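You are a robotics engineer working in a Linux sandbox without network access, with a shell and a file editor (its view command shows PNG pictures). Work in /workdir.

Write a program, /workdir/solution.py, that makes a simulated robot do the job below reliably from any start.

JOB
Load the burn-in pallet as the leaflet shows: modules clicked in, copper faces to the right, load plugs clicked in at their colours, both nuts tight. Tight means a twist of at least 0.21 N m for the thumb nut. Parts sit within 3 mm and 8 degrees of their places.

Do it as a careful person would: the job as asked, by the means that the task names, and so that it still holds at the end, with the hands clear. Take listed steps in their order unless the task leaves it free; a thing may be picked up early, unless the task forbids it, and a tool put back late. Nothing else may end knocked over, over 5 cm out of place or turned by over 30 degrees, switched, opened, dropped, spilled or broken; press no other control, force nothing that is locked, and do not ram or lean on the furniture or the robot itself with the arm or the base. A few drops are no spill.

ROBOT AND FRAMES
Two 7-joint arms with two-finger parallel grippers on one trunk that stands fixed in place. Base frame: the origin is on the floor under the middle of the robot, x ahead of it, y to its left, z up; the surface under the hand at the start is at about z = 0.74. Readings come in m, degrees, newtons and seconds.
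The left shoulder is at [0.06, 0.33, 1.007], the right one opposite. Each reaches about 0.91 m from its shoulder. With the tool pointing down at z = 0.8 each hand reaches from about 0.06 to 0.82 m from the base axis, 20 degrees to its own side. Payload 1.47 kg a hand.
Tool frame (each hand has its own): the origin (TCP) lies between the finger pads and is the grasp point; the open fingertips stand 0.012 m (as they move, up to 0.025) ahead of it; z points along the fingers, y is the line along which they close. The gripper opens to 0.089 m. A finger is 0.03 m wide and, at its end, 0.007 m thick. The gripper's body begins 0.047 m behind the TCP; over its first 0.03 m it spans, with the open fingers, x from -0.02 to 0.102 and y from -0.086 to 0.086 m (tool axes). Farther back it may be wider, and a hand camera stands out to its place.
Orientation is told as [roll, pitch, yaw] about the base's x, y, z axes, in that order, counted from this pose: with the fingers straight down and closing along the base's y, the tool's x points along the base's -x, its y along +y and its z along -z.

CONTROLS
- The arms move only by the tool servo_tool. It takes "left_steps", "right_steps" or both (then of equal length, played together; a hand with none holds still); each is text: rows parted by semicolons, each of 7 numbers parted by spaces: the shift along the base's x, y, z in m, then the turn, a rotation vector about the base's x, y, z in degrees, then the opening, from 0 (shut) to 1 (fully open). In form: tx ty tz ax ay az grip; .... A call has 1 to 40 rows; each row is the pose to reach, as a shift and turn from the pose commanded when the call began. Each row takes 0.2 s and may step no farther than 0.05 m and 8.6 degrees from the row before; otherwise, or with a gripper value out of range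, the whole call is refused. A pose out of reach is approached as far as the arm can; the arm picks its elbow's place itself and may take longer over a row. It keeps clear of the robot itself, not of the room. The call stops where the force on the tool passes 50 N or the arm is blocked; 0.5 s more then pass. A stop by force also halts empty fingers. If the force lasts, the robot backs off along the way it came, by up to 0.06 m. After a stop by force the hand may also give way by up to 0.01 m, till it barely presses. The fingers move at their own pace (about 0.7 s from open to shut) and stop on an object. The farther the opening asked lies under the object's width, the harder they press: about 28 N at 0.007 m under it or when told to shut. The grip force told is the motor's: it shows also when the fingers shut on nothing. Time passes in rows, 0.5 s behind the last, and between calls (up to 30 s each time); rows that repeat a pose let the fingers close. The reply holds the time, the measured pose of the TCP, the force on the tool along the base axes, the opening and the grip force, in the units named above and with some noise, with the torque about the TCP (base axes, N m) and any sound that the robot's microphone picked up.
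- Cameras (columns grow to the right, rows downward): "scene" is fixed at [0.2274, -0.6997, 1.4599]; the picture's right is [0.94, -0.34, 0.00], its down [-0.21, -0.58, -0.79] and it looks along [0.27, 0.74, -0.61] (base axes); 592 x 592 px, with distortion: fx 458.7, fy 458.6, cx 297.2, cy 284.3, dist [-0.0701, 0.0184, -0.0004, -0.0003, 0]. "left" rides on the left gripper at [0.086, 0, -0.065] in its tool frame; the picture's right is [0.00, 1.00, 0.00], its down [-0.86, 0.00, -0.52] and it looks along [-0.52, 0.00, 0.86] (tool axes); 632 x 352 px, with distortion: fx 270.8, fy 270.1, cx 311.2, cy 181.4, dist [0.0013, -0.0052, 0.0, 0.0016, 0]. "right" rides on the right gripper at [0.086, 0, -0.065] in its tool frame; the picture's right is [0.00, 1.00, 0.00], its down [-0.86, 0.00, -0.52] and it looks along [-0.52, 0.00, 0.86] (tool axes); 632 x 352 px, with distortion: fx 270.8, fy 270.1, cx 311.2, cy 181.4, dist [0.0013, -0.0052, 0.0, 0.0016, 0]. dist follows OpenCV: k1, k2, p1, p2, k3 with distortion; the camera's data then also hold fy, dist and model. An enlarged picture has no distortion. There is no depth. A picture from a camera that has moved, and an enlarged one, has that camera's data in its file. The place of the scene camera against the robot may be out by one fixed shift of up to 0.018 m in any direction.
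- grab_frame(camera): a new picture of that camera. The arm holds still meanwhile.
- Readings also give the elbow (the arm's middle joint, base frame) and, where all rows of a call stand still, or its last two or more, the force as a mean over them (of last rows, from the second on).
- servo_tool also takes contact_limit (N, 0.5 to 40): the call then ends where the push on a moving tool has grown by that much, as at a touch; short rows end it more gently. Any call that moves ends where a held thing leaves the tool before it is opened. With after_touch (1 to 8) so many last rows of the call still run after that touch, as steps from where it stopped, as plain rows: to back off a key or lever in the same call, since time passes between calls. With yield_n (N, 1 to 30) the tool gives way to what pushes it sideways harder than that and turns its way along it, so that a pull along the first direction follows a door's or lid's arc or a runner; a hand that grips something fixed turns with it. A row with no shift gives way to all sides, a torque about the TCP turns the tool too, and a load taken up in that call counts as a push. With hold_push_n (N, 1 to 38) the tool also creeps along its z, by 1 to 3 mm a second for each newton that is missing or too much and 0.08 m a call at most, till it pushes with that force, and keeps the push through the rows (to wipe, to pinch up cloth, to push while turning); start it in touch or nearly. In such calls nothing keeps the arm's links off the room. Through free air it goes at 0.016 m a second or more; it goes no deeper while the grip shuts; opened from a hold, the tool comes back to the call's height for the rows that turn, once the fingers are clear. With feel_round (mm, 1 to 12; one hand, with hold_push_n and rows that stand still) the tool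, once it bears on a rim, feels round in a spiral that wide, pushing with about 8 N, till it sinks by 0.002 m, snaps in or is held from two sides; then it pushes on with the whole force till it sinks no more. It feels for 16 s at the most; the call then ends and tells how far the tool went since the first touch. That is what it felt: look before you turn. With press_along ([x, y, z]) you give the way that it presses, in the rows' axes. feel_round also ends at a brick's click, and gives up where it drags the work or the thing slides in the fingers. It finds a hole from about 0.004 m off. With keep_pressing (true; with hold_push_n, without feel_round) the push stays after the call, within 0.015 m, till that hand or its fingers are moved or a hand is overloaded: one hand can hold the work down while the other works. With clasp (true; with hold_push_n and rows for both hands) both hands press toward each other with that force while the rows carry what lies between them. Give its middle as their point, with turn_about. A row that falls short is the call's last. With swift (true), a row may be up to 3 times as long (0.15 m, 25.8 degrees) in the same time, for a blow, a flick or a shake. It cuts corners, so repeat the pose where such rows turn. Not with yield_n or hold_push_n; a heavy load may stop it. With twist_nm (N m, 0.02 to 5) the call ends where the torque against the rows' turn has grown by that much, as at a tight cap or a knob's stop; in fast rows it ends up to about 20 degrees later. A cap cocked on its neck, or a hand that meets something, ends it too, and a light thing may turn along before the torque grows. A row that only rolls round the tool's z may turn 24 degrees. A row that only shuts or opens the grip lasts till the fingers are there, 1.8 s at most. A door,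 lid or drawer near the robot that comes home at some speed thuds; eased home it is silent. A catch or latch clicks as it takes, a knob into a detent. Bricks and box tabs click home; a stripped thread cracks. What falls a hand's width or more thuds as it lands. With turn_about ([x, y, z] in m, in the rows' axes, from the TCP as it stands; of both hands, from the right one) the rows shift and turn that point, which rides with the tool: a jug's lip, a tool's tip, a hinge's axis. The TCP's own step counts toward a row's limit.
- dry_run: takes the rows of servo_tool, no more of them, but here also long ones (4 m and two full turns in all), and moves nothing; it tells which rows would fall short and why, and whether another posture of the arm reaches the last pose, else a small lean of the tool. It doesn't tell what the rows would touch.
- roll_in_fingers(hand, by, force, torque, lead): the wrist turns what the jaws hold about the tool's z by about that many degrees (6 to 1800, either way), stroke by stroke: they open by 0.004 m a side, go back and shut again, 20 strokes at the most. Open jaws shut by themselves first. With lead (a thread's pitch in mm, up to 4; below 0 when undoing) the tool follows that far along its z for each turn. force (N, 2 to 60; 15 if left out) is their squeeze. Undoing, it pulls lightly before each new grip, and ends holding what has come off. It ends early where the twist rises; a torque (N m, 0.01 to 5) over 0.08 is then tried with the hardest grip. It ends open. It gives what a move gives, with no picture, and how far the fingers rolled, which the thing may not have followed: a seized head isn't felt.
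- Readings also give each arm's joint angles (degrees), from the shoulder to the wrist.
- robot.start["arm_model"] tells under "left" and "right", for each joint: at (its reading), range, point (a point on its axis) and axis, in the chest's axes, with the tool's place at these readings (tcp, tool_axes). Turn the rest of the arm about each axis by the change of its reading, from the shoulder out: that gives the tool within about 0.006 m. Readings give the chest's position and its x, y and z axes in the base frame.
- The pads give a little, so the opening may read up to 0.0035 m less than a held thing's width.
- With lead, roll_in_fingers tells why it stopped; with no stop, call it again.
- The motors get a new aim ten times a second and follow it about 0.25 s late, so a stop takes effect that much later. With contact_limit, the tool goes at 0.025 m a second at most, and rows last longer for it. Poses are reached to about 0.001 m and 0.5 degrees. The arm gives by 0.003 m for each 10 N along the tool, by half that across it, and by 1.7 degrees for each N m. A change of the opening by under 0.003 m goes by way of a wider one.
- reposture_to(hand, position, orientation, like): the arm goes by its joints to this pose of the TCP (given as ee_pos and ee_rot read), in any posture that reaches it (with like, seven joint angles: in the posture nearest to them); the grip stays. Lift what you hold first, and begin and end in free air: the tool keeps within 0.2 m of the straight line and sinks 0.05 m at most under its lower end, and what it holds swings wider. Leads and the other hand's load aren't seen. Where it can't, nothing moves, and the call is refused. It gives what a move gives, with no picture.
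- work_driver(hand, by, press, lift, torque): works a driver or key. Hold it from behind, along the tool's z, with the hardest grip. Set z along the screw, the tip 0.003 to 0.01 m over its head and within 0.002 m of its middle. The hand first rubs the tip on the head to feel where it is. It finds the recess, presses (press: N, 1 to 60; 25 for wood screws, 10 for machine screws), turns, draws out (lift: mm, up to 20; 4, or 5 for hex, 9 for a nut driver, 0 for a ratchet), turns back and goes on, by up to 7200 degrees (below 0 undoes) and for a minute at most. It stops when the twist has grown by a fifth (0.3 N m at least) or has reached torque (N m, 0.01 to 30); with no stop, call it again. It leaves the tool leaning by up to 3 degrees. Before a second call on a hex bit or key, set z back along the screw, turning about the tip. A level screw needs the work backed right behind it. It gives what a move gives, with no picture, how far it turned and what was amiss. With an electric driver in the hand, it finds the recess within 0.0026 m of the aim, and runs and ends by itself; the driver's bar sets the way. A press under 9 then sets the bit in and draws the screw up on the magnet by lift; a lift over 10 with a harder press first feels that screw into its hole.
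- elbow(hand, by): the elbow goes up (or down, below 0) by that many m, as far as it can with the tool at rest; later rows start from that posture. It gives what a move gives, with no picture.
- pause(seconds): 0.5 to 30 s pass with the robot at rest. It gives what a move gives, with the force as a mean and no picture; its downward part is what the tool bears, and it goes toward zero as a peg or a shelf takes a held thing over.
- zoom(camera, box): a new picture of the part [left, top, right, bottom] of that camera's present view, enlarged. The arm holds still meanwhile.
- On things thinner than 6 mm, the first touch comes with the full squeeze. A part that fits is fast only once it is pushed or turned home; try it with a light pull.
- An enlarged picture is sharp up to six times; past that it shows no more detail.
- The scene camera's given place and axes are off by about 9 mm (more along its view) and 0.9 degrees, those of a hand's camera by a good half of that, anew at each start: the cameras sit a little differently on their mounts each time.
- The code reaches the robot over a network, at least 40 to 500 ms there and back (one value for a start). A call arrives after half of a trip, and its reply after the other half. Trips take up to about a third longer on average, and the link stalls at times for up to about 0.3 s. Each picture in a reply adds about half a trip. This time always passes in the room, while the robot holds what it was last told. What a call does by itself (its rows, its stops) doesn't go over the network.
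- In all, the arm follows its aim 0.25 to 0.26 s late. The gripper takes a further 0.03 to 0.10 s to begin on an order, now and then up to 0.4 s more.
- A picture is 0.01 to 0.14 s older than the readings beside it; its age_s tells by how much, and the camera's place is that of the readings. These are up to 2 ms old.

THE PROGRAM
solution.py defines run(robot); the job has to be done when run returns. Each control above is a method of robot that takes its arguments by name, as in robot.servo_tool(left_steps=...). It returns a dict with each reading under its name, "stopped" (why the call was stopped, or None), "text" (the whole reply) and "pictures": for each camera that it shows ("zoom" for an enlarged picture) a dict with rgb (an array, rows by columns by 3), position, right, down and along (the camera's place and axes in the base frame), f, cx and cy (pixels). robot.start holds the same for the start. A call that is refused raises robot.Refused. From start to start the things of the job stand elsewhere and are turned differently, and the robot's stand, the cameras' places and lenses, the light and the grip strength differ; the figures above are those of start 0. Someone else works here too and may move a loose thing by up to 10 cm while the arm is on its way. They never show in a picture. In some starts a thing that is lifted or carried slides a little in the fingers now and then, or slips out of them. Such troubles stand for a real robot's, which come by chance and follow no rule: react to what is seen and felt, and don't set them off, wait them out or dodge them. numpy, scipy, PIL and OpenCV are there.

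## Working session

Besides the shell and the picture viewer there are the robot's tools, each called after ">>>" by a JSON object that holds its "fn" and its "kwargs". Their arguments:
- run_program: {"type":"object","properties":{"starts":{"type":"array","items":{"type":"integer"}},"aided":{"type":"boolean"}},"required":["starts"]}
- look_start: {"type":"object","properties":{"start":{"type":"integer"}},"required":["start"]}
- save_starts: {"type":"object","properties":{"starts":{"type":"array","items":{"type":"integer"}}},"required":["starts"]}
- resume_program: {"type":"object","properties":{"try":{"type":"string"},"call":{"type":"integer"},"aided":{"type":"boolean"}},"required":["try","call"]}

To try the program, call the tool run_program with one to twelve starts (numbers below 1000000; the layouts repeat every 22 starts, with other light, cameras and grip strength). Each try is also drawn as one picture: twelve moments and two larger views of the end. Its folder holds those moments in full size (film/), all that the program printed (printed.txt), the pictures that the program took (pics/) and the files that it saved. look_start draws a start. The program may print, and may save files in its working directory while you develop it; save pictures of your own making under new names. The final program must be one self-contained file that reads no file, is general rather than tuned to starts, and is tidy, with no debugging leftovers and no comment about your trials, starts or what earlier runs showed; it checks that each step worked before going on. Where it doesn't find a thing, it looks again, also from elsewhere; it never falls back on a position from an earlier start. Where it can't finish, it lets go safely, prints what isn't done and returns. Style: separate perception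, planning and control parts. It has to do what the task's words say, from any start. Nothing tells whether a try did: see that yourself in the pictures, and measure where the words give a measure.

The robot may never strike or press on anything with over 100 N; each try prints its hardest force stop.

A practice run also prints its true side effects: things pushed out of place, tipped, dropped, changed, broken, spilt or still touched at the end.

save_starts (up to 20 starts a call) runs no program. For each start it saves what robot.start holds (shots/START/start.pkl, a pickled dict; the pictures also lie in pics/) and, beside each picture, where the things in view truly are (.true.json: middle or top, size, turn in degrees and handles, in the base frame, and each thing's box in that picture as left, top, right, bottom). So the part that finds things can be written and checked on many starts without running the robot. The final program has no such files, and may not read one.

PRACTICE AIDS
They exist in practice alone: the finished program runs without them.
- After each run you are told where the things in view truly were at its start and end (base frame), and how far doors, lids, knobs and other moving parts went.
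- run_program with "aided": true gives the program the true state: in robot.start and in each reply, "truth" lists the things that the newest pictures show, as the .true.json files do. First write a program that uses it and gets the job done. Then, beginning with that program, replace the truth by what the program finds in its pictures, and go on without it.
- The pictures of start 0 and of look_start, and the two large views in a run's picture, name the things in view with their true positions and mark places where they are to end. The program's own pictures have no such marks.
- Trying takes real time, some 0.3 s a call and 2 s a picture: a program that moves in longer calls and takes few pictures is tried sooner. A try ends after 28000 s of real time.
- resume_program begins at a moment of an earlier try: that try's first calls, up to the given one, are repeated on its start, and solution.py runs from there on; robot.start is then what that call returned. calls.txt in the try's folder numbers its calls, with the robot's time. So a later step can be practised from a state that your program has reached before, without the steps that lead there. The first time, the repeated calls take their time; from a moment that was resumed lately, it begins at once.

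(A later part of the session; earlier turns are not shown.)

View /workdir/runs/032_start9903/film.png

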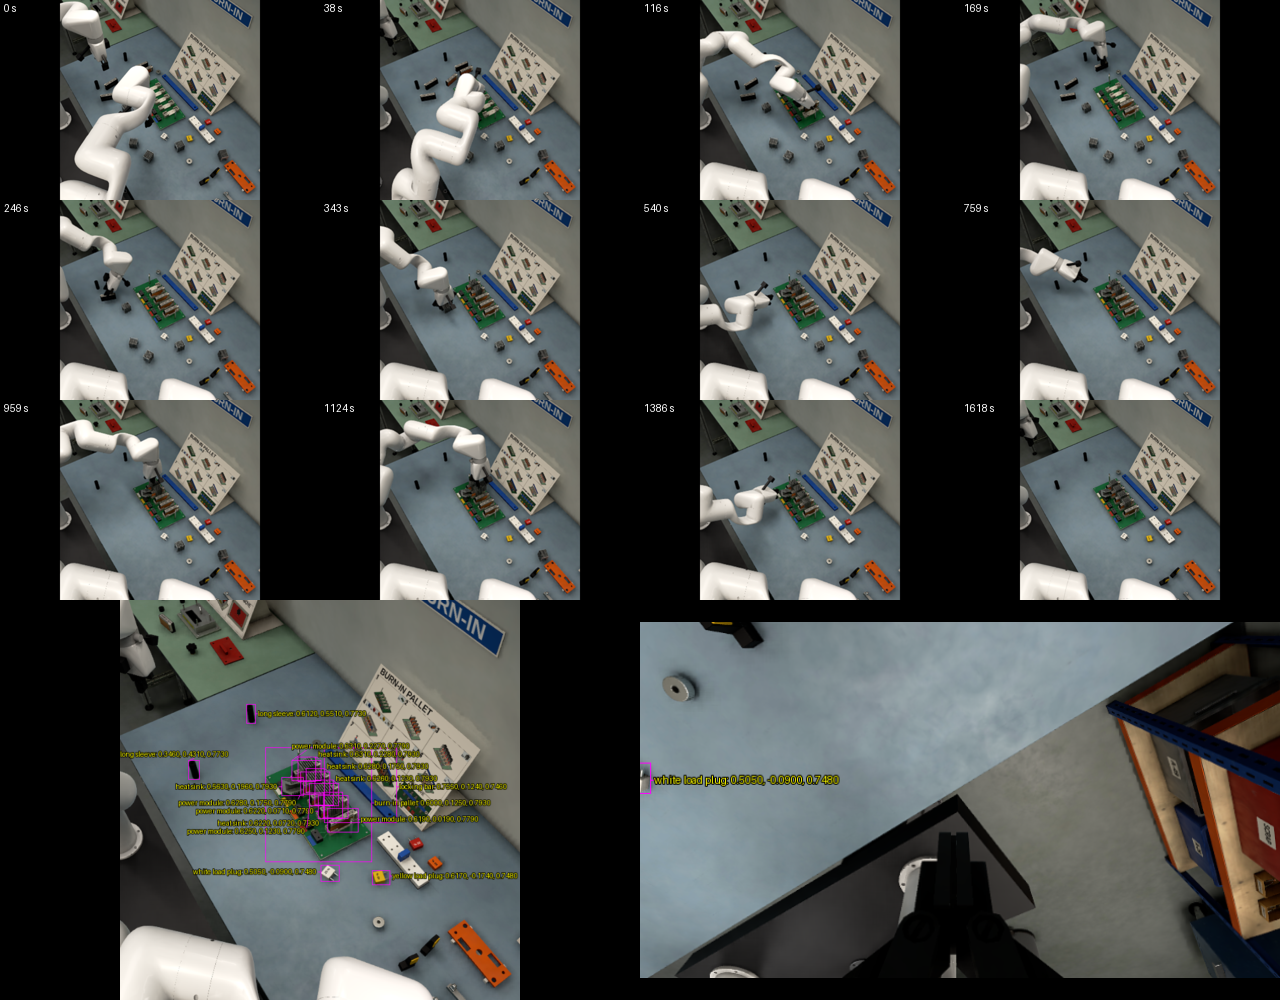

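```bash
cd /workdir; cat src/45_strokes.py; cat src/42_grasps.py
```

```text
# =============================================================================
# Planning: nudging a part that the fingers cannot get round
# =============================================================================

NUDGES = (0.012, 0.025, 0.04, 0.06)
OFF_CENTRE = np.array([(0, 0, 0), (0, -4, 0), (0, 4, 0), (8, 0, 0)]) * MM
RUN_UP, LEAST_DEPTH, MOST_DEPTH = 0.005, 0.005, 0.025
ELBOW_ROOM = 0.02
PRESSING_COST, CROWDING_COST = 2.5, 4.0


@dataclass
class Stroke:
    """A level move of the shut fingers that takes a part along: from behind it, or else pressing on its top."""
    start: Pose
    shift: np.ndarray
    presses: bool
    cost: float
    hand: str = ""


class Nudger:
    """Plans a stroke for one part."""

    def __init__(self, bench, thing):
        self.bench, self.thing = bench, thing
        self.others, self.own = bench.relief(MM, without=[thing]), np.zeros(FINE_CHART.shape, np.float32)
        FINE_CHART.draw(self.own, thing.corners, thing.corners[:, 2].max() - bench.floor, 0.0)

    def free_shifts(self):
        """The level shifts that keep the part on the bench, with nothing in its way."""
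        bench, relief = self.bench, cv2.erode(self.others, np.ones((5, 5))) - 3 * MM
        outline = self.thing.pose(self.thing.kind.shape.edges[:, :3])
        outline = outline[FINE_CHART.lookup(self.others, outline) - 3 * MM < outline[:, 2] - bench.floor]
        for length, way in grid(NUDGES, ring(16) @ bench.pallet.pose.R.T):
            trail = outline + np.arange(0, length, 0.002)[:, None, None] * way
            is_clear = (FINE_CHART.lookup(relief, trail) < trail[..., 2] - bench.floor).all()
            if is_clear and CHART.lookup(bench.surface, outline + 2 * length * way).all():
                yield length * way

    def strokes(self, shift):
        """The strokes for a shift that leave the hand room."""
        length, way, floor = np.linalg.norm(shift), unit(shift), self.bench.floor
        heading = flat_pose(*self.thing.middle, np.degrees(np.arctan2(way[1], way[0])))
        steps = np.arange(-self.thing.kind.shape.radius - 0.03, length, 0.002)
        for offset, yaw, tilt in grid(OFF_CENTRE, range(0, 360, 90), (0, -15, 15)):
            tool = heading * Pose(offset, tool_rotation(yaw, tilt)) * Pose(-fingertip(0.0) * Z_AXIS)
            trail = tool(hand_points(0.0, 0.0)) + steps[:, None, None] * way
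            over_part, over_others = sinking(trail, self.own, floor), sinking(trail, self.others, floor) + MM
            top, cost = over_part.max(), 50 * np.linalg.norm(offset) + abs(tilt) / 40
            touch = steps[np.argmax(over_part > max(top - MOST_DEPTH, over_part.min() + MM))]
            level = over_others[(steps > touch - RUN_UP) & (steps < touch + length)].max(initial=top - MOST_DEPTH)
            if level < top - LEAST_DEPTH:
                yield Stroke(tool.shifted((touch - RUN_UP) * way).raised(level), shift + RUN_UP * way, False, cost)
            elif over_others[steps > 0].max() < top:
                yield Stroke(tool.raised(top), shift, True, cost + PRESSING_COST * (1 + self.bench.misses_near(self.thing)))

    def rated_shifts(self):
        """The free shifts with their costs, the cheapest first: short ones that leave the part in the open, not over an edge."""
        crowding = cv2.GaussianBlur(np.float32(self.others > self.own.max() - 2 * LEAST_DEPTH), (0, 0), ELBOW_ROOM / MM) + 0.005
        middle, rated = self.thing.middle, []
        for shift in self.free_shifts():
            before, after = FINE_CHART.lookup(crowding, [middle, middle + shift])
            is_raised, stays_raised = FINE_CHART.lookup(self.others, [middle, middle + 1.3 * shift]) > 0
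            cost = np.linalg.norm(shift) / NUDGES[-1] + CROWDING_COST * after / before + (is_raised and not stays_raised)
            rated.append((cost, shift))
        return sorted(rated, key=lambda entry: entry[0])

    def plan(self):
        """The best stroke, or None."""
        options = []
        for cost, shift in self.rated_shifts():
            if all(cost < stroke.cost for stroke in options) and (strokes := list(self.strokes(shift))):
                failures = count_near([stroke.start for stroke in strokes], self.bench.failed_reaches)
                for hand in SHOULDER:
                    strains = best_postures(hand, [stroke.start.shifted(shift / 2).raised(HOVER) for stroke in strokes])[1]
                    options += [replace(stroke, cost=stroke.cost + more, hand=hand)
                                for stroke, more in zip(strokes, cost + strains + FAILURE_COST * failures) if more < np.inf]
        return min(options, key=lambda stroke: stroke.cost, default=None)
# =============================================================================
# Planning: grasps
# =============================================================================

GRIPPER_BODY = np.array([((-22, -53, -80), (31, 53, -45)), ((-38, -55, -170), (38, 55, -80)),
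                         ((78, -14, -100), (100, 14, -66)), ((95, -14, -95), (108, 14, -76)),
                         ((31, -14, -125), (90, 14, -88)), ((-57, -30, -118), (-33, 30, -82)),
                         ((-38, -38, -230), (38, 38, -170))]) * MM
WRIST_SWEEP = 0.131
PAD_HALF_WIDTH, PAD_LENGTH, OVER_BENCH = 15.5, 26.0, 2.5


@dataclass(frozen=True)
class Pinch:
    """Where the fingers may pinch a part: the closing axis; the box between the pads (mm); whether the
    hold is good for putting the part in, only for carrying it, or only for sliding it over the bench;
    and the axes that may be upright when it is picked up or put down."""
    axis: int
    low: tuple
    high: tuple
    use: str = "fit"
    uprights: tuple = (0, 1, 2)


PINCHES = {
    MODULE: (Pinch(0, (-10, -22, 4), (10, 22, 42)), Pinch(2, (-10, -22, 0), (10, 22, 42), "carry")),
    SINK: (Pinch(1, (-19, -20.4, 34), (19, 20.4, 54)), Pinch(0, (-19, -20, 20), (19, 20, 54), "carry")),
    PLUG: (Pinch(0, (-16, -8, 0), (16, 8, 28)), Pinch(1, (-16, -8, 0), (16, 8, 28)),
           *(Pinch(2, (x - 4, -2, -14), (x + 4, 2, 28), "carry", (1,)) for x in PIN_X)),
    SLEEVE: (Pinch(1, (-3, -11, 0), (3, 11, 66)), Pinch(2, (-10, -10, 0), (10, 10, 66), "carry", (0,))),
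    BAR: tuple(Pinch(1, (x - 22, -14, 0), (x + 22, 14, 12), "slide" if x else "fit") for x in range(-140, 141, 70)),
    NUT: (Pinch(1, (-3, -15, 2), (3, 15, 18)),),
}


def shell(boxes, spacing):
    """Points all over the faces of boxes."""
    faces = []
    for low, high in boxes:
        ticks = [np.linspace(a, b, int(np.ceil((b - a) / spacing)) + 1) for a, b in zip(low, high)]
        points = np.stack(np.meshgrid(*ticks), axis=-1).reshape(-1, 3)
        faces.append(points[((points == low) | (points == high)).any(axis=1)])
    return np.vstack(faces)


@lru_cache
def body_points():
    wrist = [ring(60) * radius - z * Z_AXIS for radius, z in ((0.09, 0.19), (0.12, 0.215), (WRIST_SWEEP, 0.25))]
    return np.vstack([shell(GRIPPER_BODY[[0, 2, 3]], 0.009), shell(GRIPPER_BODY[[1, 4, 5, 6]], 0.016), *wrist])


@lru_cache
def part_points(kind):
    return shell([np.array([kind.low, kind.high]) * MM], 0.01)


@lru_cache(maxsize=64)
def hand_points(opening, width):
    """The surface of a hand whose fingers shut from an opening to a width, in the tool frame."""
    pads = finger_boxes(width)
    return np.vstack([body_points(), shell(finger_boxes(opening), 0.008), shell(pads[[0, len(pads) // 2]], 0.008)])


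@dataclass(eq=False)
class Grip:
    """One way of turning the hand to a part, with all the bites that it can take there, the best first."""
    R: np.ndarray
    bites: np.ndarray
    costs: np.ndarray
    width: float
    use: str = "fit"

    def grasp(self, bite=0):
        """The tool's pose in the part's frame."""
        return Pose(self.bites[bite], self.R)


def rate_bites(kind, pinch, R):
    """Places for the fingertips (mm) that leave room for whatever the part rests on: how much of the part
    the pads cover there, and what pinching it off centre costs."""
    middle = np.add(pinch.low, pinch.high) / 2
    ticks = [[middle[k]] if k == pinch.axis else np.arange(pinch.low[k] + 0.5, pinch.high[k]) for k in range(3)]
    face = np.array(list(grid(*ticks))) - middle
    local = face @ R
    tips = np.array(list(grid(np.arange(-22, 23, 2.0), [0], local[:, 2].min() + np.arange(4, 38, 1 + len(face) // 900))))
    reach = middle + tips @ R.T + PAD_HALF_WIDTH * np.abs(R[:, 0]) * np.sign(R[:, 2])
    bounds = np.where(R[:, 2] > 0, kind.high, (*kind.low[:2], pinch.low[2]))
    inside = ((bounds - reach) * np.sign(R[:, 2]) > OVER_BENCH) | (np.abs(R[:, 2]) < 0.3)
    tips = tips[inside[:, pinch.uprights].all(axis=1)]
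    behind = tips[:, None, 2] - local[:, 2]
    covered = (np.abs(local[:, 0] - tips[:, None, 0]) < PAD_HALF_WIDTH - 1) & (behind > 0) & (behind < PAD_LENGTH)
    cover = covered.sum(axis=1)
    centres = covered @ face / np.maximum(cover, 1)[:, None]
    lever, aside = np.linalg.norm(centres[:, :2], axis=1), centres @ R[:, 0] - tips[:, 0]
    return middle + tips @ R.T, cover, (lever / 4) ** 2 + (aside / 10) ** 2 + 0.01 * (tips[:, 2] - local[:, 2].min())


@lru_cache
def grips_of(kind):
    """All the grips on a kind of part, ten degrees apart."""
    grips = []
    for pinch in PINCHES[kind]:
        width, turns = (pinch.high[pinch.axis] - pinch.low[pinch.axis]) * MM, []
        for side, angle in grid(SIDES, range(0, 360, 10)):
            closing = side * np.eye(3)[pinch.axis]
            approach = turn(closing, angle) @ (X_AXIS if pinch.axis == 2 else -Z_AXIS)
            turns.append(np.column_stack([np.cross(closing, approach), closing, approach]))
        rated = [rate_bites(kind, pinch, R) for R in turns]
        most = max(cover.max(initial=0) for _, cover, _ in rated)
        for R, (tips, cover, costs) in zip(turns, rated):
            costs = costs + 3 * (1 - cover / most) ** 2 + (pinch.use != "fit")
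            order = np.flatnonzero((cover > 0.2 * most) & (costs < 5))
            order = order[np.argsort(costs[order])]
            order = np.hstack([order[:20], order[20::1 + len(order) // 25]])
            bites = tips[order] * MM - fingertip(width) * R[:, 2]
            body = (body_points() @ R.T + bites[:, None]) / MM
            free = ~((body > np.subtract(kind.low, 8)) & (body < np.add(kind.high, 8))).all(axis=2).any(axis=1)
            if free.any():
                grips.append(Grip(R, bites[free], costs[order][free], width, pinch.use))
    return grips
```

```bash
cd /workdir; cat src/44_plans.py; sed -n 1,96p src/21_things.py; sed -n 1,68p src/22_kinds.py; cat dev/r.py
```

```text
# =============================================================================
# Planning: carrying a part from place to place
# =============================================================================

# The gap between open pad and part, the margin kept from everything else, and the cost of making do with them.
CLEARANCES = ((0.008, 0.005, 0.0), (0.005, 0.004, 0.5), (0.003, 0.002, 1.5))
HOVER = 0.03
LEANS = (0, -7, 7, -14, 14)
HANDY_SPOT = np.array([0.42, 0.0])
RELAY_COST, FAILURE_COST = 5.0, 2.5


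@dataclass
class Stop:
    """One end of a carry: the poses of part and tool, how wide the fingers open there, and the shift that
    draws them off the part."""
    part: Pose
    tool: Pose
    opening: float
    way_out: np.ndarray

    @property
    def gate(self):
        return self.tool.shifted(self.way_out)

    def moved(self, change):
        return Stop(change * self.part, change * self.tool, self.opening, change.R @ self.way_out)


@dataclass
class Carry:
    hand: str
    grasp: Pose
    width: float
    pick: Stop
    place: Stop
    cost: float
    use: str


def sinking(points, relief, floor, level=0.9 * OVER_BENCH * MM):
    """How deep the deepest of some points lies in a relief that is nowhere lower than a level."""
    return (np.maximum(FINE_CHART.lookup(relief, points), level) + floor - points[..., 2]).max(axis=-1)


def count_near(poses, others):
    """For each pose, how many of some others lie near it."""
    p, R = np.array([pose.p for pose in poses]), np.array([pose.R for pose in poses])
    return sum((np.linalg.norm(p - other.p, axis=1) < 0.03) & ((R * other.R).sum(axis=(1, 2)) > 2.7) for other in others)


class Site:
    """A place for a part, and what it costs to hold the part there with each grip.

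    The fingers may close along a line that slopes by the sine skew at most. Tool poses near those of
    reaches that have failed cost more.
    """

    def __init__(self, kind, pose, reliefs, bench, fitting=None, leans=(0,), skew=0.2):
        self.kind, self.pose, self.reliefs, self.bench, self.fitting, self.skew = kind, pose, reliefs, bench, fitting, skew
        self.ways = list(grid(kind.twin_poses(pose) if kind.is_round or fitting else [pose], leans))
        self.grips, self._levels = grips_of(kind), {}

    def tool(self, way, grasp):
        """The tool's pose for a grasp, leaning sideways about the fingertips if that way does."""
        pose, lean = self.ways[way]
        tool = pose * grasp
        return tool.turned(turn(np.cross(tool.R[:, 1], Z_AXIS), lean), tool(0.018 * Z_AXIS)) if lean else tool

    def opening(self, way, width, level):
        return width + 2 * CLEARANCES[level][0] + 0.0005 * abs(self.ways[way][1])

    def way_out(self, way, grip):
        """The shift that draws the open fingers off the part, as steeply as the faces between them allow."""
        pose = self.ways[way][0]
        closing = pose.R @ grip.R[:, 1]
        if abs(closing[2]) < 0.15:
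            return HOVER * Z_AXIS
        along = unit(Z_AXIS - closing[2] * closing)
        depth = (pose(self.kind.corners) @ along).max() - (pose(grip.bites) @ along).min()
        return along * np.clip(depth + 0.035, HOVER, 0.08)

    def rate(self, grasps):
        """For each hand, way and grasp the cost of strain and tilt."""
        most, easy = (self.fitting.tilt + 3, 0.7 * self.fitting.tilt + 3) if self.fitting else (72, 50)
        upward = np.array([pose.R[2] for pose, _ in self.ways])
        skews = np.abs(upward @ np.array([grasp.R[:, 1] for grasp in grasps]).T)
        tilts = np.degrees(np.arccos(np.clip(-upward @ np.array([grasp.R[:, 2] for grasp in grasps]).T, -1, 1)))
        chosen = np.argwhere((skews < self.skew) & (tilts < most))
        tools = [self.tool(way, grasps[index]) for way, index in chosen]
        extra = (tilts / easy) ** 2 + (skews / 0.35) ** 2 + np.array([(lean / 8) ** 2 for _, lean in self.ways])[:, None]
        rise = HOVER + (self.fitting.entry * MM if self.fitting else HOVER)
        costs = {hand: np.full(tilts.shape, np.inf) for hand in SHOULDER}
        for hand in SHOULDER if tools else ():
            strain = best_postures(hand, [tool.raised(rise) for tool in tools])[1]
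            strain = np.where(strain < (2.0 if self.fitting else 4.0), strain, np.inf)
            costs[hand][tuple(chosen.T)] = strain + FAILURE_COST * count_near(tools, self.bench.failed_reaches)
        return {hand: cost + extra for hand, cost in costs.items()}

    @cached_property
    def strains(self):
        return self.rate([grip.grasp() for grip in self.grips])

    def levels(self, way, grip):
        """For each bite the widest of the clearances that leaves the hand room."""
        if (way, grip) not in self._levels:
            tool = self.tool(way, grip.grasp())
            shifts = (grip.bites - grip.bites[0]) @ (tool.R @ grip.R.T).T
            levels, way_out = np.full(len(shifts), len(CLEARANCES)), self.way_out(way, grip)
            for level in reversed(range(len(CLEARANCES))):
                points = tool(hand_points(self.opening(way, grip.width, level), grip.width))
                if way_out[:2].any():
                    points = np.vstack([points + share * way_out for share in (0, 0.15, 0.4, 1)])
                left = levels == level + 1
                levels[left] -= sinking(points + shifts[left, None], self.reliefs[level], self.bench.floor) < 0
            self._levels[way, grip] = levels
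        return self._levels[way, grip]

    def options(self, grip, strains):
        """For each bite of a grip the least cost, and the way that gives it."""
        penalties = np.array([cost for _, _, cost in CLEARANCES] + [np.inf])
        costs = np.full((len(self.ways), len(grip.bites)), np.inf)
        for way in np.argsort(strains)[:14]:
            if strains[way] + grip.costs[0] < (costs + grip.costs).min() + 0.5:
                costs[way] = strains[way] + penalties[self.levels(way, grip)]
        return costs.min(axis=0), costs.argmin(axis=0)

    def stop(self, way, grip, bite):
        opening = self.opening(way, grip.width, self.levels(way, grip)[bite])
        return Stop(self.ways[way][0], self.tool(way, grip.grasp(bite)), opening, self.way_out(way, grip))

    def stop_for(self, hand, grasp, width):
        """The best stop for a part that is already held, or None."""
        grip = Grip(grasp.R, grasp.p[None], np.zeros(1), width)
        costs, ways = self.options(grip, self.rate([grasp])[hand][:, 0])
        return self.stop(ways[0], grip, 0) if np.isfinite(costs[0]) else None


def carry_bounds(start, end):
    """The least that each hand and grip could cost between two sites, in rising order."""
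    uses = ("fit",) if end.fitting else ("fit", "carry")
    own = np.array([grip.costs[0] if grip.use in uses else np.inf for grip in start.grips])
    bounds = {hand: own + start.strains[hand].min(axis=0) + end.strains[hand].min(axis=0) for hand in SHOULDER}
    return sorted((bound[index], hand, index) for hand, bound in bounds.items() for index in np.flatnonzero(bound < np.inf))


def plan_carry(start, end, limit=np.inf):
    """The cheapest carry between two sites that costs less than a limit, or None."""
    best = None
    for bound, hand, index in carry_bounds(start, end):
        if bound >= limit:
            break
        grip = start.grips[index]
        picks, pick_ways = start.options(grip, start.strains[hand][:, index])
        if (grip.costs + picks).min() >= limit:
            continue
        places, place_ways = end.options(grip, end.strains[hand][:, index])
        costs = grip.costs + picks + places
        bite = costs.argmin()
        if costs[bite] < limit:
            limit = costs[bite]
            stops = start.stop(pick_ways[bite], grip, bite), end.stop(place_ways[bite], grip, bite)
            best = Carry(hand, grip.grasp(bite), grip.width, *stops, limit, "fit" if end.fitting else "carry")
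    return best


def turns_to_go(kind, R):
    """How many quarter turns in the fingers it takes to stand a part upright."""
    if any((R @ twin)[2, 2] > 0.5 for twin in kind.twins):
        return 0
    level_pinch = kind.is_round or any(pinch.axis != 2 and abs(R[2, pinch.axis]) < 0.5 for pinch in PINCHES[kind])
    return 1 if abs(R[2, 2]) < 0.5 and level_pinch else 2


class Planner:
    """Plans for one part, among all else that is on the bench."""

    def __init__(self, bench, thing):
        self.bench, self.thing, self.kind = bench, thing, thing.kind
        self.reliefs = [bench.relief(margin, without=[thing]) for _, margin, _ in CLEARANCES]

    def site(self, pose, **options):
        return Site(self.kind, pose, self.reliefs, self.bench, **options)

    def start(self, leans=LEANS):
        """The site where the part lies now."""
        return self.site(self.thing.pose, leans=leans, skew=0.2 if self.kind.is_round else 0.75)

    def seat(self, x):
        fitting = FITTINGS[self.kind]
        return self.site(self.bench.pallet.pose * fitting.seat(x), fitting=fitting)

    def spare_sites(self, near, rests):
        """Sites on the bare bench, spread out round a point, where the part can be set down."""
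        room, points = self.bench.free_spots(without=[self.thing]), CHART.points()
        merit = np.minimum(room, 0.08) - 0.12 * np.linalg.norm(points - near[:2], axis=2)
        merit[(room < 0.04) | (points[..., 0] < 0.3) | (points[..., 0] > 0.68)] = -np.inf
        outline = part_points(self.kind)
        for _ in range(7):
            spot = points[np.unravel_index(merit.argmax(), merit.shape)]
            merit[np.linalg.norm(points - spot, axis=2) < 0.12] = -np.inf
            for rest in rests:
                for yaw in range(0, 360, 360 if self.kind.is_round and abs(rest[2, 2]) > 0.5 else 30):
                    pose = self.kind.resting(rest, *spot, self.bench.floor, yaw)
                    if CHART.lookup(room, pose(outline)).min() > 0.02:
                        yield self.site(pose)

    def direct(self, x, limit=np.inf):
        return plan_carry(self.start(leans=[0]), self.seat(x), limit)

    def relay(self, x, limit=np.inf):
        """The first leg of the cheapest way to a seat over a spare site, at the cost of both legs; or None."""
        if limit < RELAY_COST + 4:
            return None
        start, end, best = self.start(), self.seat(x), None
        rests = self.kind.rests if turns_to_go(self.kind, self.thing.pose.R) > 1 else self.kind.rests[:1]
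        sites = self.spare_sites((self.thing.middle[:2] + end.pose.p[:2] + 2 * HANDY_SPOT) / 4, rests)
        bounds = [(site, carry_bounds(start, site), carry_bounds(site, end)) for site in sites]
        bounds = [(first[0][0] + second[0][0], first[0][0], site) for site, first, second in bounds if first and second]
        for bound, first_bound, site in sorted(bounds, key=lambda entry: entry[0])[:25]:
            second = plan_carry(site, end, limit - RELAY_COST - first_bound) if bound + RELAY_COST < limit else None
            first = second and plan_carry(start, site, limit - RELAY_COST - second.cost)
            if first:
                first.cost += second.cost + RELAY_COST
                best, limit = first, first.cost - 0.3
        return best

    def slide(self, x, limit=np.inf):
        """The cheapest way to pull the part over the bench to where it can be lifted into a seat; or None."""
        if limit < RELAY_COST or all(grip.use != "slide" for grip in grips_of(self.kind)):
            return None
        start, end, best = self.start(), self.seat(x), None
        room = self.bench.free_spots(without=[self.thing])
        outline = self.thing.pose(part_points(self.kind))
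        least_room = min(CHART.lookup(room, outline).min(), 0.012)
        pulls = [(strains[way, index] + start.grips[index].costs[0], hand, way, start.grips[index])
                 for hand, strains in start.strains.items() for way, index in np.argwhere(strains < np.inf)]
        pulls = [pull for pull in sorted(pulls, key=lambda pull: pull[0]) if start.levels(*pull[2:])[0] < len(CLEARANCES)]
        for shift in map(np.array, grid(np.arange(-0.09, 0.02, 0.015), np.arange(-0.12, 0.121, 0.04), [0])):
            if not pulls or CHART.lookup(room, outline + np.linspace(0, 1, 12)[:, None, None] * shift).min() < least_room:
                continue
            own = RELAY_COST - 2 + 5 * np.linalg.norm(shift)
            site = self.site(self.thing.pose.shifted(shift), leans=LEANS)
            for cost, hand, way, grip in pulls[:4]:
                if site.levels(way, grip)[0] < len(CLEARANCES):
                    second = plan_carry(self.site(site.pose), end, limit - cost - own)
                    if second:
                        limit = cost + own + second.cost
                        stops = start.stop(way, grip, 0), site.stop(way, grip, 0)
                        best = Carry(hand, grip.grasp(), grip.width, *stops, limit, "slide")
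                    break
        return best

    def improvement(self, x, limit):
        """As a last resort, a carry that leaves the part handier and nearer to upright; or None."""
        if limit < np.inf:
            return None
        start, now = self.start(), turns_to_go(self.kind, self.thing.pose.R)
        for turns in range(now + 1):
            rests = [rest for rest in self.kind.rests if turns_to_go(self.kind, rest) == turns]
            best = None
            for site in itertools.islice(self.spare_sites(HANDY_SPOT, rests), 60):
                best = plan_carry(start, site, best.cost - 0.3 if best else np.inf) or best
            if best:
                return best
        return None

    def set_down(self, hand, grasp, width):
        """A stop on the bare bench for the part as it is held now, or None. If need be, it is left to tip over."""
        for rest in (*self.kind.rests, self.thing.pose.R):
            for site in self.spare_sites((self.thing.middle[:2] + HANDY_SPOT) / 2, [rest]):
                stop = site.stop_for(hand, grasp, width)
                if stop:
                    return stop
        return None

    def revisit(self):
        """A way to take hold of a part again in its seat, or None."""
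        site = self.site(self.thing.pose, fitting=FITTINGS[self.kind])
        return plan_carry(site, site)


def plan_next(bench, things, x):
    """Which of some parts to take next toward a seat, and its carry; or None."""
    planners = [Planner(bench, thing) for thing in sorted(things, key=lambda thing: np.linalg.norm(thing.middle[:2] - HANDY_SPOT))]
    chosen, best = None, None
    for method in (Planner.direct, Planner.slide, Planner.relay, Planner.improvement):
        for planner in planners if not best or method is Planner.direct else [chosen]:
            carry = method(planner, x, best.cost if best else np.inf)
            if carry:
                chosen, best = planner, carry
    return best and (chosen.thing, best)


def next_seat(bench, kind):
    """The seat to fill next, and the colour of its part if that has one. Far seats come first."""
    empty = bench.empty_seats(kind)
    if kind is PLUG:
        return next((bench.sockets[colour], colour) for colour in COLOURS if bench.sockets[colour] in empty)
    supply = np.mean([thing.middle for thing in bench.loose(kind)] or [bench.pallet.middle], axis=0)
    return max(empty, key=lambda x: np.linalg.norm(bench.pallet.pose(FITTINGS[kind].seat(x).p) - supply)), ""
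SIDES = (-1, 1)
COLOURS = ("blue", "red", "orange", "yellow", "white")
SLOT_X, STUD_X, ROW_Y, SOCKET_Y, LABEL_Y = (-104, -52, 0, 52, 104), (-150, 150), 25, -58, -76
BOARD_TOP, STUD_TOP, PIN_X = 14, 106, (-9.5, 9.5)
RACK_Y, RACK_TOP = (-76, -38, 0, 38, 76), 21
MODULE_CLIP = np.array([(8.6, 33, 42), (8.6, 37, 42), (8.6, 41, 42), (8.4, 42.8, 42), (6.5, 42.8, 42), (4.5, 42.8, 42)]) * MM
grid = itertools.product


def pallet_shape():
    shape = Shape(3.0)
    shape.solid((-170, -85, 0), (170, 85, BOARD_TOP))
    shape.rectangle((0, 0, BOARD_TOP), 168.8, 83.9)
    shape.paint("green", Z_AXIS, grid((-135, 135), (-60, -30, 0, 60), [BOARD_TOP]))
    for x, y in grid((-160, 160), (-75, 75)):
        shape.circle((x, y, 14.9), 2.8, contrast=DARKER)
    for x in STUD_X:
        shape.rod(x, ROW_Y, 24, 84, 3.85)
        shape.circle((x, ROW_Y, STUD_TOP), 3.0)
    for x in SLOT_X:
        shape.solid((x - 18, SOCKET_Y - 10, BOARD_TOP), (x + 18, SOCKET_Y + 10, 29.7))
        shape.rectangle((x, SOCKET_Y, 29.7), 18.0, 10.0)
        shape.rectangle((x, LABEL_Y, BOARD_TOP), 18.15, 6.15)
        for pin in PIN_X:
            shape.circle((x + pin, SOCKET_Y, 29.7), 2.15, contrast=BRIGHTER)
        for side in SIDES:
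            floor, end = x + side * 13.6, ROW_Y + side * 48.9
            shape.line((floor, ROW_Y - 20, 17.5), (floor, ROW_Y + 20, 17.5), side * X_AXIS, Z_AXIS, contrast=DARKER)
            shape.line((x - 12, end, 33.7), (x + 12, end, 33.7), side * Y_AXIS, Z_AXIS, contrast=DARKER)
            shape.solid((x - 13.9, end, BOARD_TOP), (x + 13.9, end - side * 3, 33.7))
            for out in SIDES:
                wall, start = x + out * 13.9, ROW_Y + side * 21
                shape.line((wall, start, 33.7), (wall, end, 33.7), out * X_AXIS, Z_AXIS, contrast=DARKER)
                shape.solid((wall, start, BOARD_TOP), (wall - out * 3, end, 33.7))
    return shape.finish()


def rack_shape():
    shape = Shape(3.0)
    shape.solid((-20, -92, 0), (20, 92, RACK_TOP))
    shape.rectangle((0, 0, RACK_TOP), 20, 92, DARKER)
    shape.paint("plug", Z_AXIS, grid((-17, 17), (-88, -57, -19, 19, 57, 88), [RACK_TOP]))
    for x, y in grid(PIN_X, RACK_Y):
        shape.circle((x, y, RACK_TOP), 3.0, contrast=BRIGHTER, role=FAINT)
    return shape.finish()


def module_shape():
    shape = Shape(2.5)
    shape.box((-10, -45, 0), (10, 45, 42), radius=1.0, creases=False)
    shape.line((-7.6, -41, 42), (-7.6, 41, 42), -X_AXIS, Z_AXIS, contrast=DARKER)
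    shape.line((7.6, -41, 42), (7.6, 30, 42), X_AXIS, Z_AXIS, contrast=DARKER)
    shape.line((-7.6, -41.2, 42), (7.6, -41.2, 42), -Y_AXIS, Z_AXIS, contrast=DARKER)
    shape.line((-7.6, 41.2, 42), (3, 41.2, 42), Y_AXIS, Z_AXIS, contrast=DARKER)
    shape.line((10, -44, 36), (10, 30, 36), Z_AXIS, X_AXIS)
    shape.line((10, 31, 8), (10, 31, 35), Y_AXIS, X_AXIS, contrast=BRIGHTER)
    shape.line((10, 32, 7), (10, 44, 7), -Z_AXIS, X_AXIS, contrast=DARKER)
    shape.line((10, 41.5, 12), (10, 41.5, 38), Y_AXIS, X_AXIS, contrast=BRIGHTER)
    shape.paint("grey", Z_AXIS, grid((-5.5, 5.5), (-37, 6, 12), [42]))
    shape.paint("copper", X_AXIS, grid([10], (-30, -15, 0, 15), (14, 28)))
    shape.paint("black", -X_AXIS, grid([-10], (-34, -30, 30, 34), (14, 28)))
    shape.paint("black", -Z_AXIS, grid((-5.5, 3), (-37, 0, 37), [0]))
    for side in SIDES:
        shape.paint("black", side * Y_AXIS, grid([-2], [side * 45], (14, 28)))
    return shape.finish()


def sink_shape():
    shape = Shape(2.5)
    shape.solid((-13, -20, 34), (13, 20, 38))
    for side in SIDES:
        shape.solid((side * 10.8, -20, 0), (side * 13, 20, 38))
        shape.line((-10.8, side * 20.4, 34), (10.8, side * 20.4, 34), -Z_AXIS, side * Y_AXIS)
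        shape.line((-19, side * 20.4, 54), (19, side * 20.4, 54), Z_AXIS, side * Y_AXIS)
        for end in SIDES:
            x, y, inner, face = side * 19, end * 20.4, side * 10.8, end * Y_AXIS
            shape.line((x, y, 0), (x, y, 54), side * X_AXIS, face, side * X_AXIS)
            shape.line((inner, y, 3), (inner, y, 34), -side * X_AXIS, face)
            shape.line((inner, y, 0), (x, y, 0), -Z_AXIS, face, -Z_AXIS)
            shape.paint("metal", face, grid([side * 15], [y], (8, 26, 44)))
            shape.paint("metal", side * X_AXIS, grid([x], [end * 9.75], (8, 26, 44)))
            shape.paint("metal", Z_AXIS, [(side * 10, end * 9.75, 54)])
            shape.paint("metal", -Z_AXIS, [(side * 12, end * 9.75, 0)])
        shape.line((side * 10.8, -20, 0), (side * 10.8, 20, 0), -side * X_AXIS, -Z_AXIS)
    for y in 6.5 * np.arange(-3, 4):
        shape.solid((-19, y - 0.9, 38), (19, y + 0.9, 54))
        for side in SIDES:
            x, flank = side * 19, y + side * 0.9
            shape.solid((side * 13, y - 0.9, 0), (x, y + 0.9, 38))
            shape.line((-19, flank, 54), (19, flank, 54), side * Y_AXIS, Z_AXIS, side * Y_AXIS, DARKER, role=RIB)
            shape.line((x, y - 0.9, 54), (x, y + 0.9, 54), side * X_AXIS, Z_AXIS)
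            for end in SIDES:
                shape.line((end * 19, flank, 0), (end * 19, flank, 54), side * Y_AXIS, end * X_AXIS, contrast=DARKER, role=RIB)
    return shape.finish()


HALF_TURN = turn(Z_AXIS, 180)
UPRIGHT, INVERTED = np.eye(3), turn(Y_AXIS, 180)
X_UP, X_DOWN, Y_UP, Y_DOWN = turn(Y_AXIS, -90), turn(Y_AXIS, 90), turn(X_AXIS, 90), turn(X_AXIS, -90)


@dataclass(eq=False)
class Kind:
    """A kind of thing: its looks, its box in mm, the ways it can lie (the usual one first), the turns
    about its middle that leave it as it is, and the likeness from which it counts as found."""
    name: str
    shape: Shape
    low: tuple
    high: tuple
    rests: tuple = (UPRIGHT,)
    twins: tuple = (UPRIGHT, HALF_TURN)
    is_round: bool = False
    sure: float = 0.5

    @cached_property
    def corners(self):
        if self.is_round:
            return np.vstack([ring(16) * self.high[0] + z * Z_AXIS for z in (self.low[2], self.high[2])]) * MM
        return corners_of(self.low, self.high) * MM

    @cached_property
    def middle(self):
        return self.corners.mean(axis=0)

    @cached_property
    def pieces(self):
        """The corners of convex pieces that together hold the thing."""
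        if self is not PALLET:
            return [self.corners]
        studs = [np.vstack([ring(8) * 4 + (x, ROW_Y, z) for z in (0, STUD_TOP)]) * MM for x in STUD_X]
        floors = [corners_of((x - 14, ROW_Y - 49, 0), (x + 14, ROW_Y + 49, 18)) * MM for x in SLOT_X]
        return studs + floors + [corners_of(*box) for box in self.shape.solids]

    def resting(self, rest, x, y, floor, yaw):
        """Its pose when it lies on a floor with its middle over a point."""
        R = turn(Z_AXIS, yaw) @ rest
        return Pose((x, y, floor) - (R @ self.middle) * (1, 1, 0) - (self.corners @ R[2]).min() * Z_AXIS, R)

    def laid_flat(self, pose, floor):
        """The pose of rest on a floor that a pose comes near to, or None."""
        x, y, z = pose(self.middle)
        for twin, rest in grid(self.twin_poses(pose), self.rests):
            if twin.R[2] @ rest[2] > 0.985:
                flat = self.resting(rest, x, y, floor, Pose(R=twin.R @ rest.T).yaw)
                return flat if abs(flat(self.middle)[2] - z) < 0.005 else None
        return None

    def twin_poses(self, pose):
        """All the poses that look like this one."""
        spins = [turn(Z_AXIS, spin) for spin in range(0, 360, 15 if self.is_round else 360)]
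        return [pose * Pose().turned(spin @ twin, self.middle) for twin in self.twins for spin in spins]


PALLET = Kind("pallet", pallet_shape(), (-170, -85, 0), (170, 85, BOARD_TOP), twins=(UPRIGHT,))
RACK = Kind("rack", rack_shape(), (-20, -92, 0), (20, 92, RACK_TOP))
MODULE = Kind("power module", module_shape(), (-10, -45, 0), (10, 45, 42),
              (UPRIGHT, X_UP, X_DOWN, INVERTED, Y_UP, Y_DOWN), twins=(UPRIGHT,))
SINK = Kind("heat sink", sink_shape(), (-19, -20.4, 0), (19, 20.4, 54), (UPRIGHT, X_UP, Y_UP, INVERTED))
PLUG = Kind("load plug", plug_shape(), (-16, -8, -14), (16, 8, 28), (Y_UP, X_UP, INVERTED))
SLEEVE = Kind("sleeve", sleeve_shape(), (-11, -11, 0), (11, 11, 66), (UPRIGHT, X_UP), (UPRIGHT, INVERTED), True, 0.68)
BAR = Kind("locking bar", bar_shape(), (-165, -14, 0), (165, 14, 12), (UPRIGHT, Y_UP), (UPRIGHT, HALF_TURN, INVERTED, INVERTED @ HALF_TURN))
NUT = Kind("thumb nut", nut_shape(), (-15, -15, 0), (15, 15, 18), (UPRIGHT, INVERTED, X_UP), (UPRIGHT,), True, 0.57)
PARTS = {MODULE: 5, SINK: 5, PLUG: 5, SLEEVE: 2, BAR: 1, NUT: 2}

"""Offline access to a try's recorded calls (development)."""
from d import *
import glob,json,os
from PIL import Image
class Try:
    def __init__(s,name):
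        s.dir=(glob.glob('/workdir/keep/%s'%name)+glob.glob('/workdir/runs/%s'%name))[0]; s.calls={}
        f=open(s.dir+'/replies.pkl','rb')
        try:
            while True: n,name,kw,r=pickle.load(f); s.calls[n]=(name,kw,r)
        except (EOFError,pickle.UnpicklingError): pass
        s.states=sorted(int(p.split('_')[-1][:-4]) for p in glob.glob(s.dir+'/state_*.pkl'))
    def state(s,n):
        k=max([k for k in s.states if k<=n] or s.states[:1]); return pickle.load(open(s.dir+'/state_%d.pkl'%k,'rb'))
    def bench(s,n):
        D=s.state(n);th=D['things'];B=Bench(Pose(*th[0][1:3]),D['sockets']);B.floor=D['floor']
        B.surface=np.unpackbits(D['surface'])[:B.surface.size].reshape(B.surface.shape)>0
        B.leaflets,B.clutter=np.float32(D['leaflets'])/500,np.float32(D['clutter'])/500
        things=[Thing(KINDS[name],Pose(p,R),c) for name,p,R,c,h in th[1:]];B.things+=things
        for t,e in zip(things,th[1:]): t.holder=B.of_kind(KINDS[e[4]])[0] if e[4] else None
        return B
    def view(s,n):
        hand=s.calls[n][1]['camera'];d=s.state(n)['arms'][hand]
        files=sorted(glob.glob(s.dir+'/pics/*_zoom.json'),key=lambda p:int(os.path.basename(p).split('_')[0]));zs=[k for k in s.calls if s.calls[k][0]=='zoom']
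        p=files[zs.index(n)+len(files)-len(zs) if zs[0]>10 else zs.index(n)];pic=json.load(open(p));pic['rgb']=np.array(Image.open(p[:-4]+'png').convert('RGB'))
        k=max(k for k in s.calls if k<n and s.calls[k][0]!='zoom')
        return View(pic,Camera(Pose(*d['mount']),d['shift'],d['gains']),s.calls[k][2][hand+'_gripper_width'])
    def truth(s,n): return s.calls[n][2].get('truth')
def save(ims,cols=2,name='/tmp/m.png'):
    h=max(i.shape[0] for i in ims);w=max(i.shape[1] for i in ims);rows=-(-len(ims)//cols)
    out=np.zeros((h*rows,w*cols,3),np.uint8)
    for k,i in enumerate(ims): out[k//cols*h:k//cols*h+i.shape[0],k%cols*w:k%cols*w+i.shape[1]]=i
    Image.fromarray(out).save(name)
```

```bash
cd /workdir; cat dev/sheet2.py; ls runs/032_start9903/pics | head -20; grep -n "zoom" runs/032_start9903/log.txt | head -30 | tr '\n' ' '
```

```text
import sys,glob,numpy as np,cv2,os
from PIL import Image
d=sys.argv[1];a,b=int(sys.argv[2]),int(sys.argv[3]);cols=int(sys.argv[4]) if len(sys.argv)>4 else 6
fs=[f for f in sorted(glob.glob(d+'/pics/*_zoom.png'),key=lambda p:int(os.path.basename(p).split('_')[0])) if a<=int(os.path.basename(f).split('_')[0])<=b]
w=1896//cols;h=w*352//632
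ims=[]
for f in fs:
    im=cv2.resize(np.array(Image.open(f).convert('RGB')),(w,h),interpolation=cv2.INTER_AREA);cv2.putText(im,os.path.basename(f).split('_')[0],(4,16),0,.6,(255,255,0),2);ims.append(im)
while len(ims)%cols: ims.append(0*ims[0])
Image.fromarray(np.vstack([np.hstack(ims[i:i+cols]) for i in range(0,len(ims),cols)])).save('/tmp/sheet.png');print(len(fs))
214_zoom.json
214_zoom.png
217_zoom.json
217_zoom.png
223_zoom.json
223_zoom.png
226_zoom.json
226_zoom.png
230_zoom.json
230_zoom.png
232_zoom.json
232_zoom.png
234_zoom.json
234_zoom.png
236_zoom.json
236_zoom.png
240_zoom.json
240_zoom.png
247_zoom.json
247_zoom.png
7:  #182 zoom l  17:  #188 zoom l  20:  #191 zoom l  23:  #194 zoom l  30:  #196 zoom l  32:  #198 zoom l  34:  #200 zoom l  43:  #203 zoom l  54:  #210 zoom l  57:  #213 zoom l  60:  #216 zoom l  72:  #221 zoom l  75:  #224 zoom l  78:  #227 zoom l  92:  #233 zoom l  103:  #240 zoom l  106:  #243 zoom l  109:  #246 zoom l  121:  #251 zoom l  124:  #254 zoom l  132:  #260 zoom l  141:  #263 zoom l  152:  #270 zoom l  155:  #273 zoom l  157:  #275 zoom l  165:  #278 zoom l  167:  #280 zoom l  170:  #283 zoom l  179:  #286 zoom l  190:  #293 zoom l  
```

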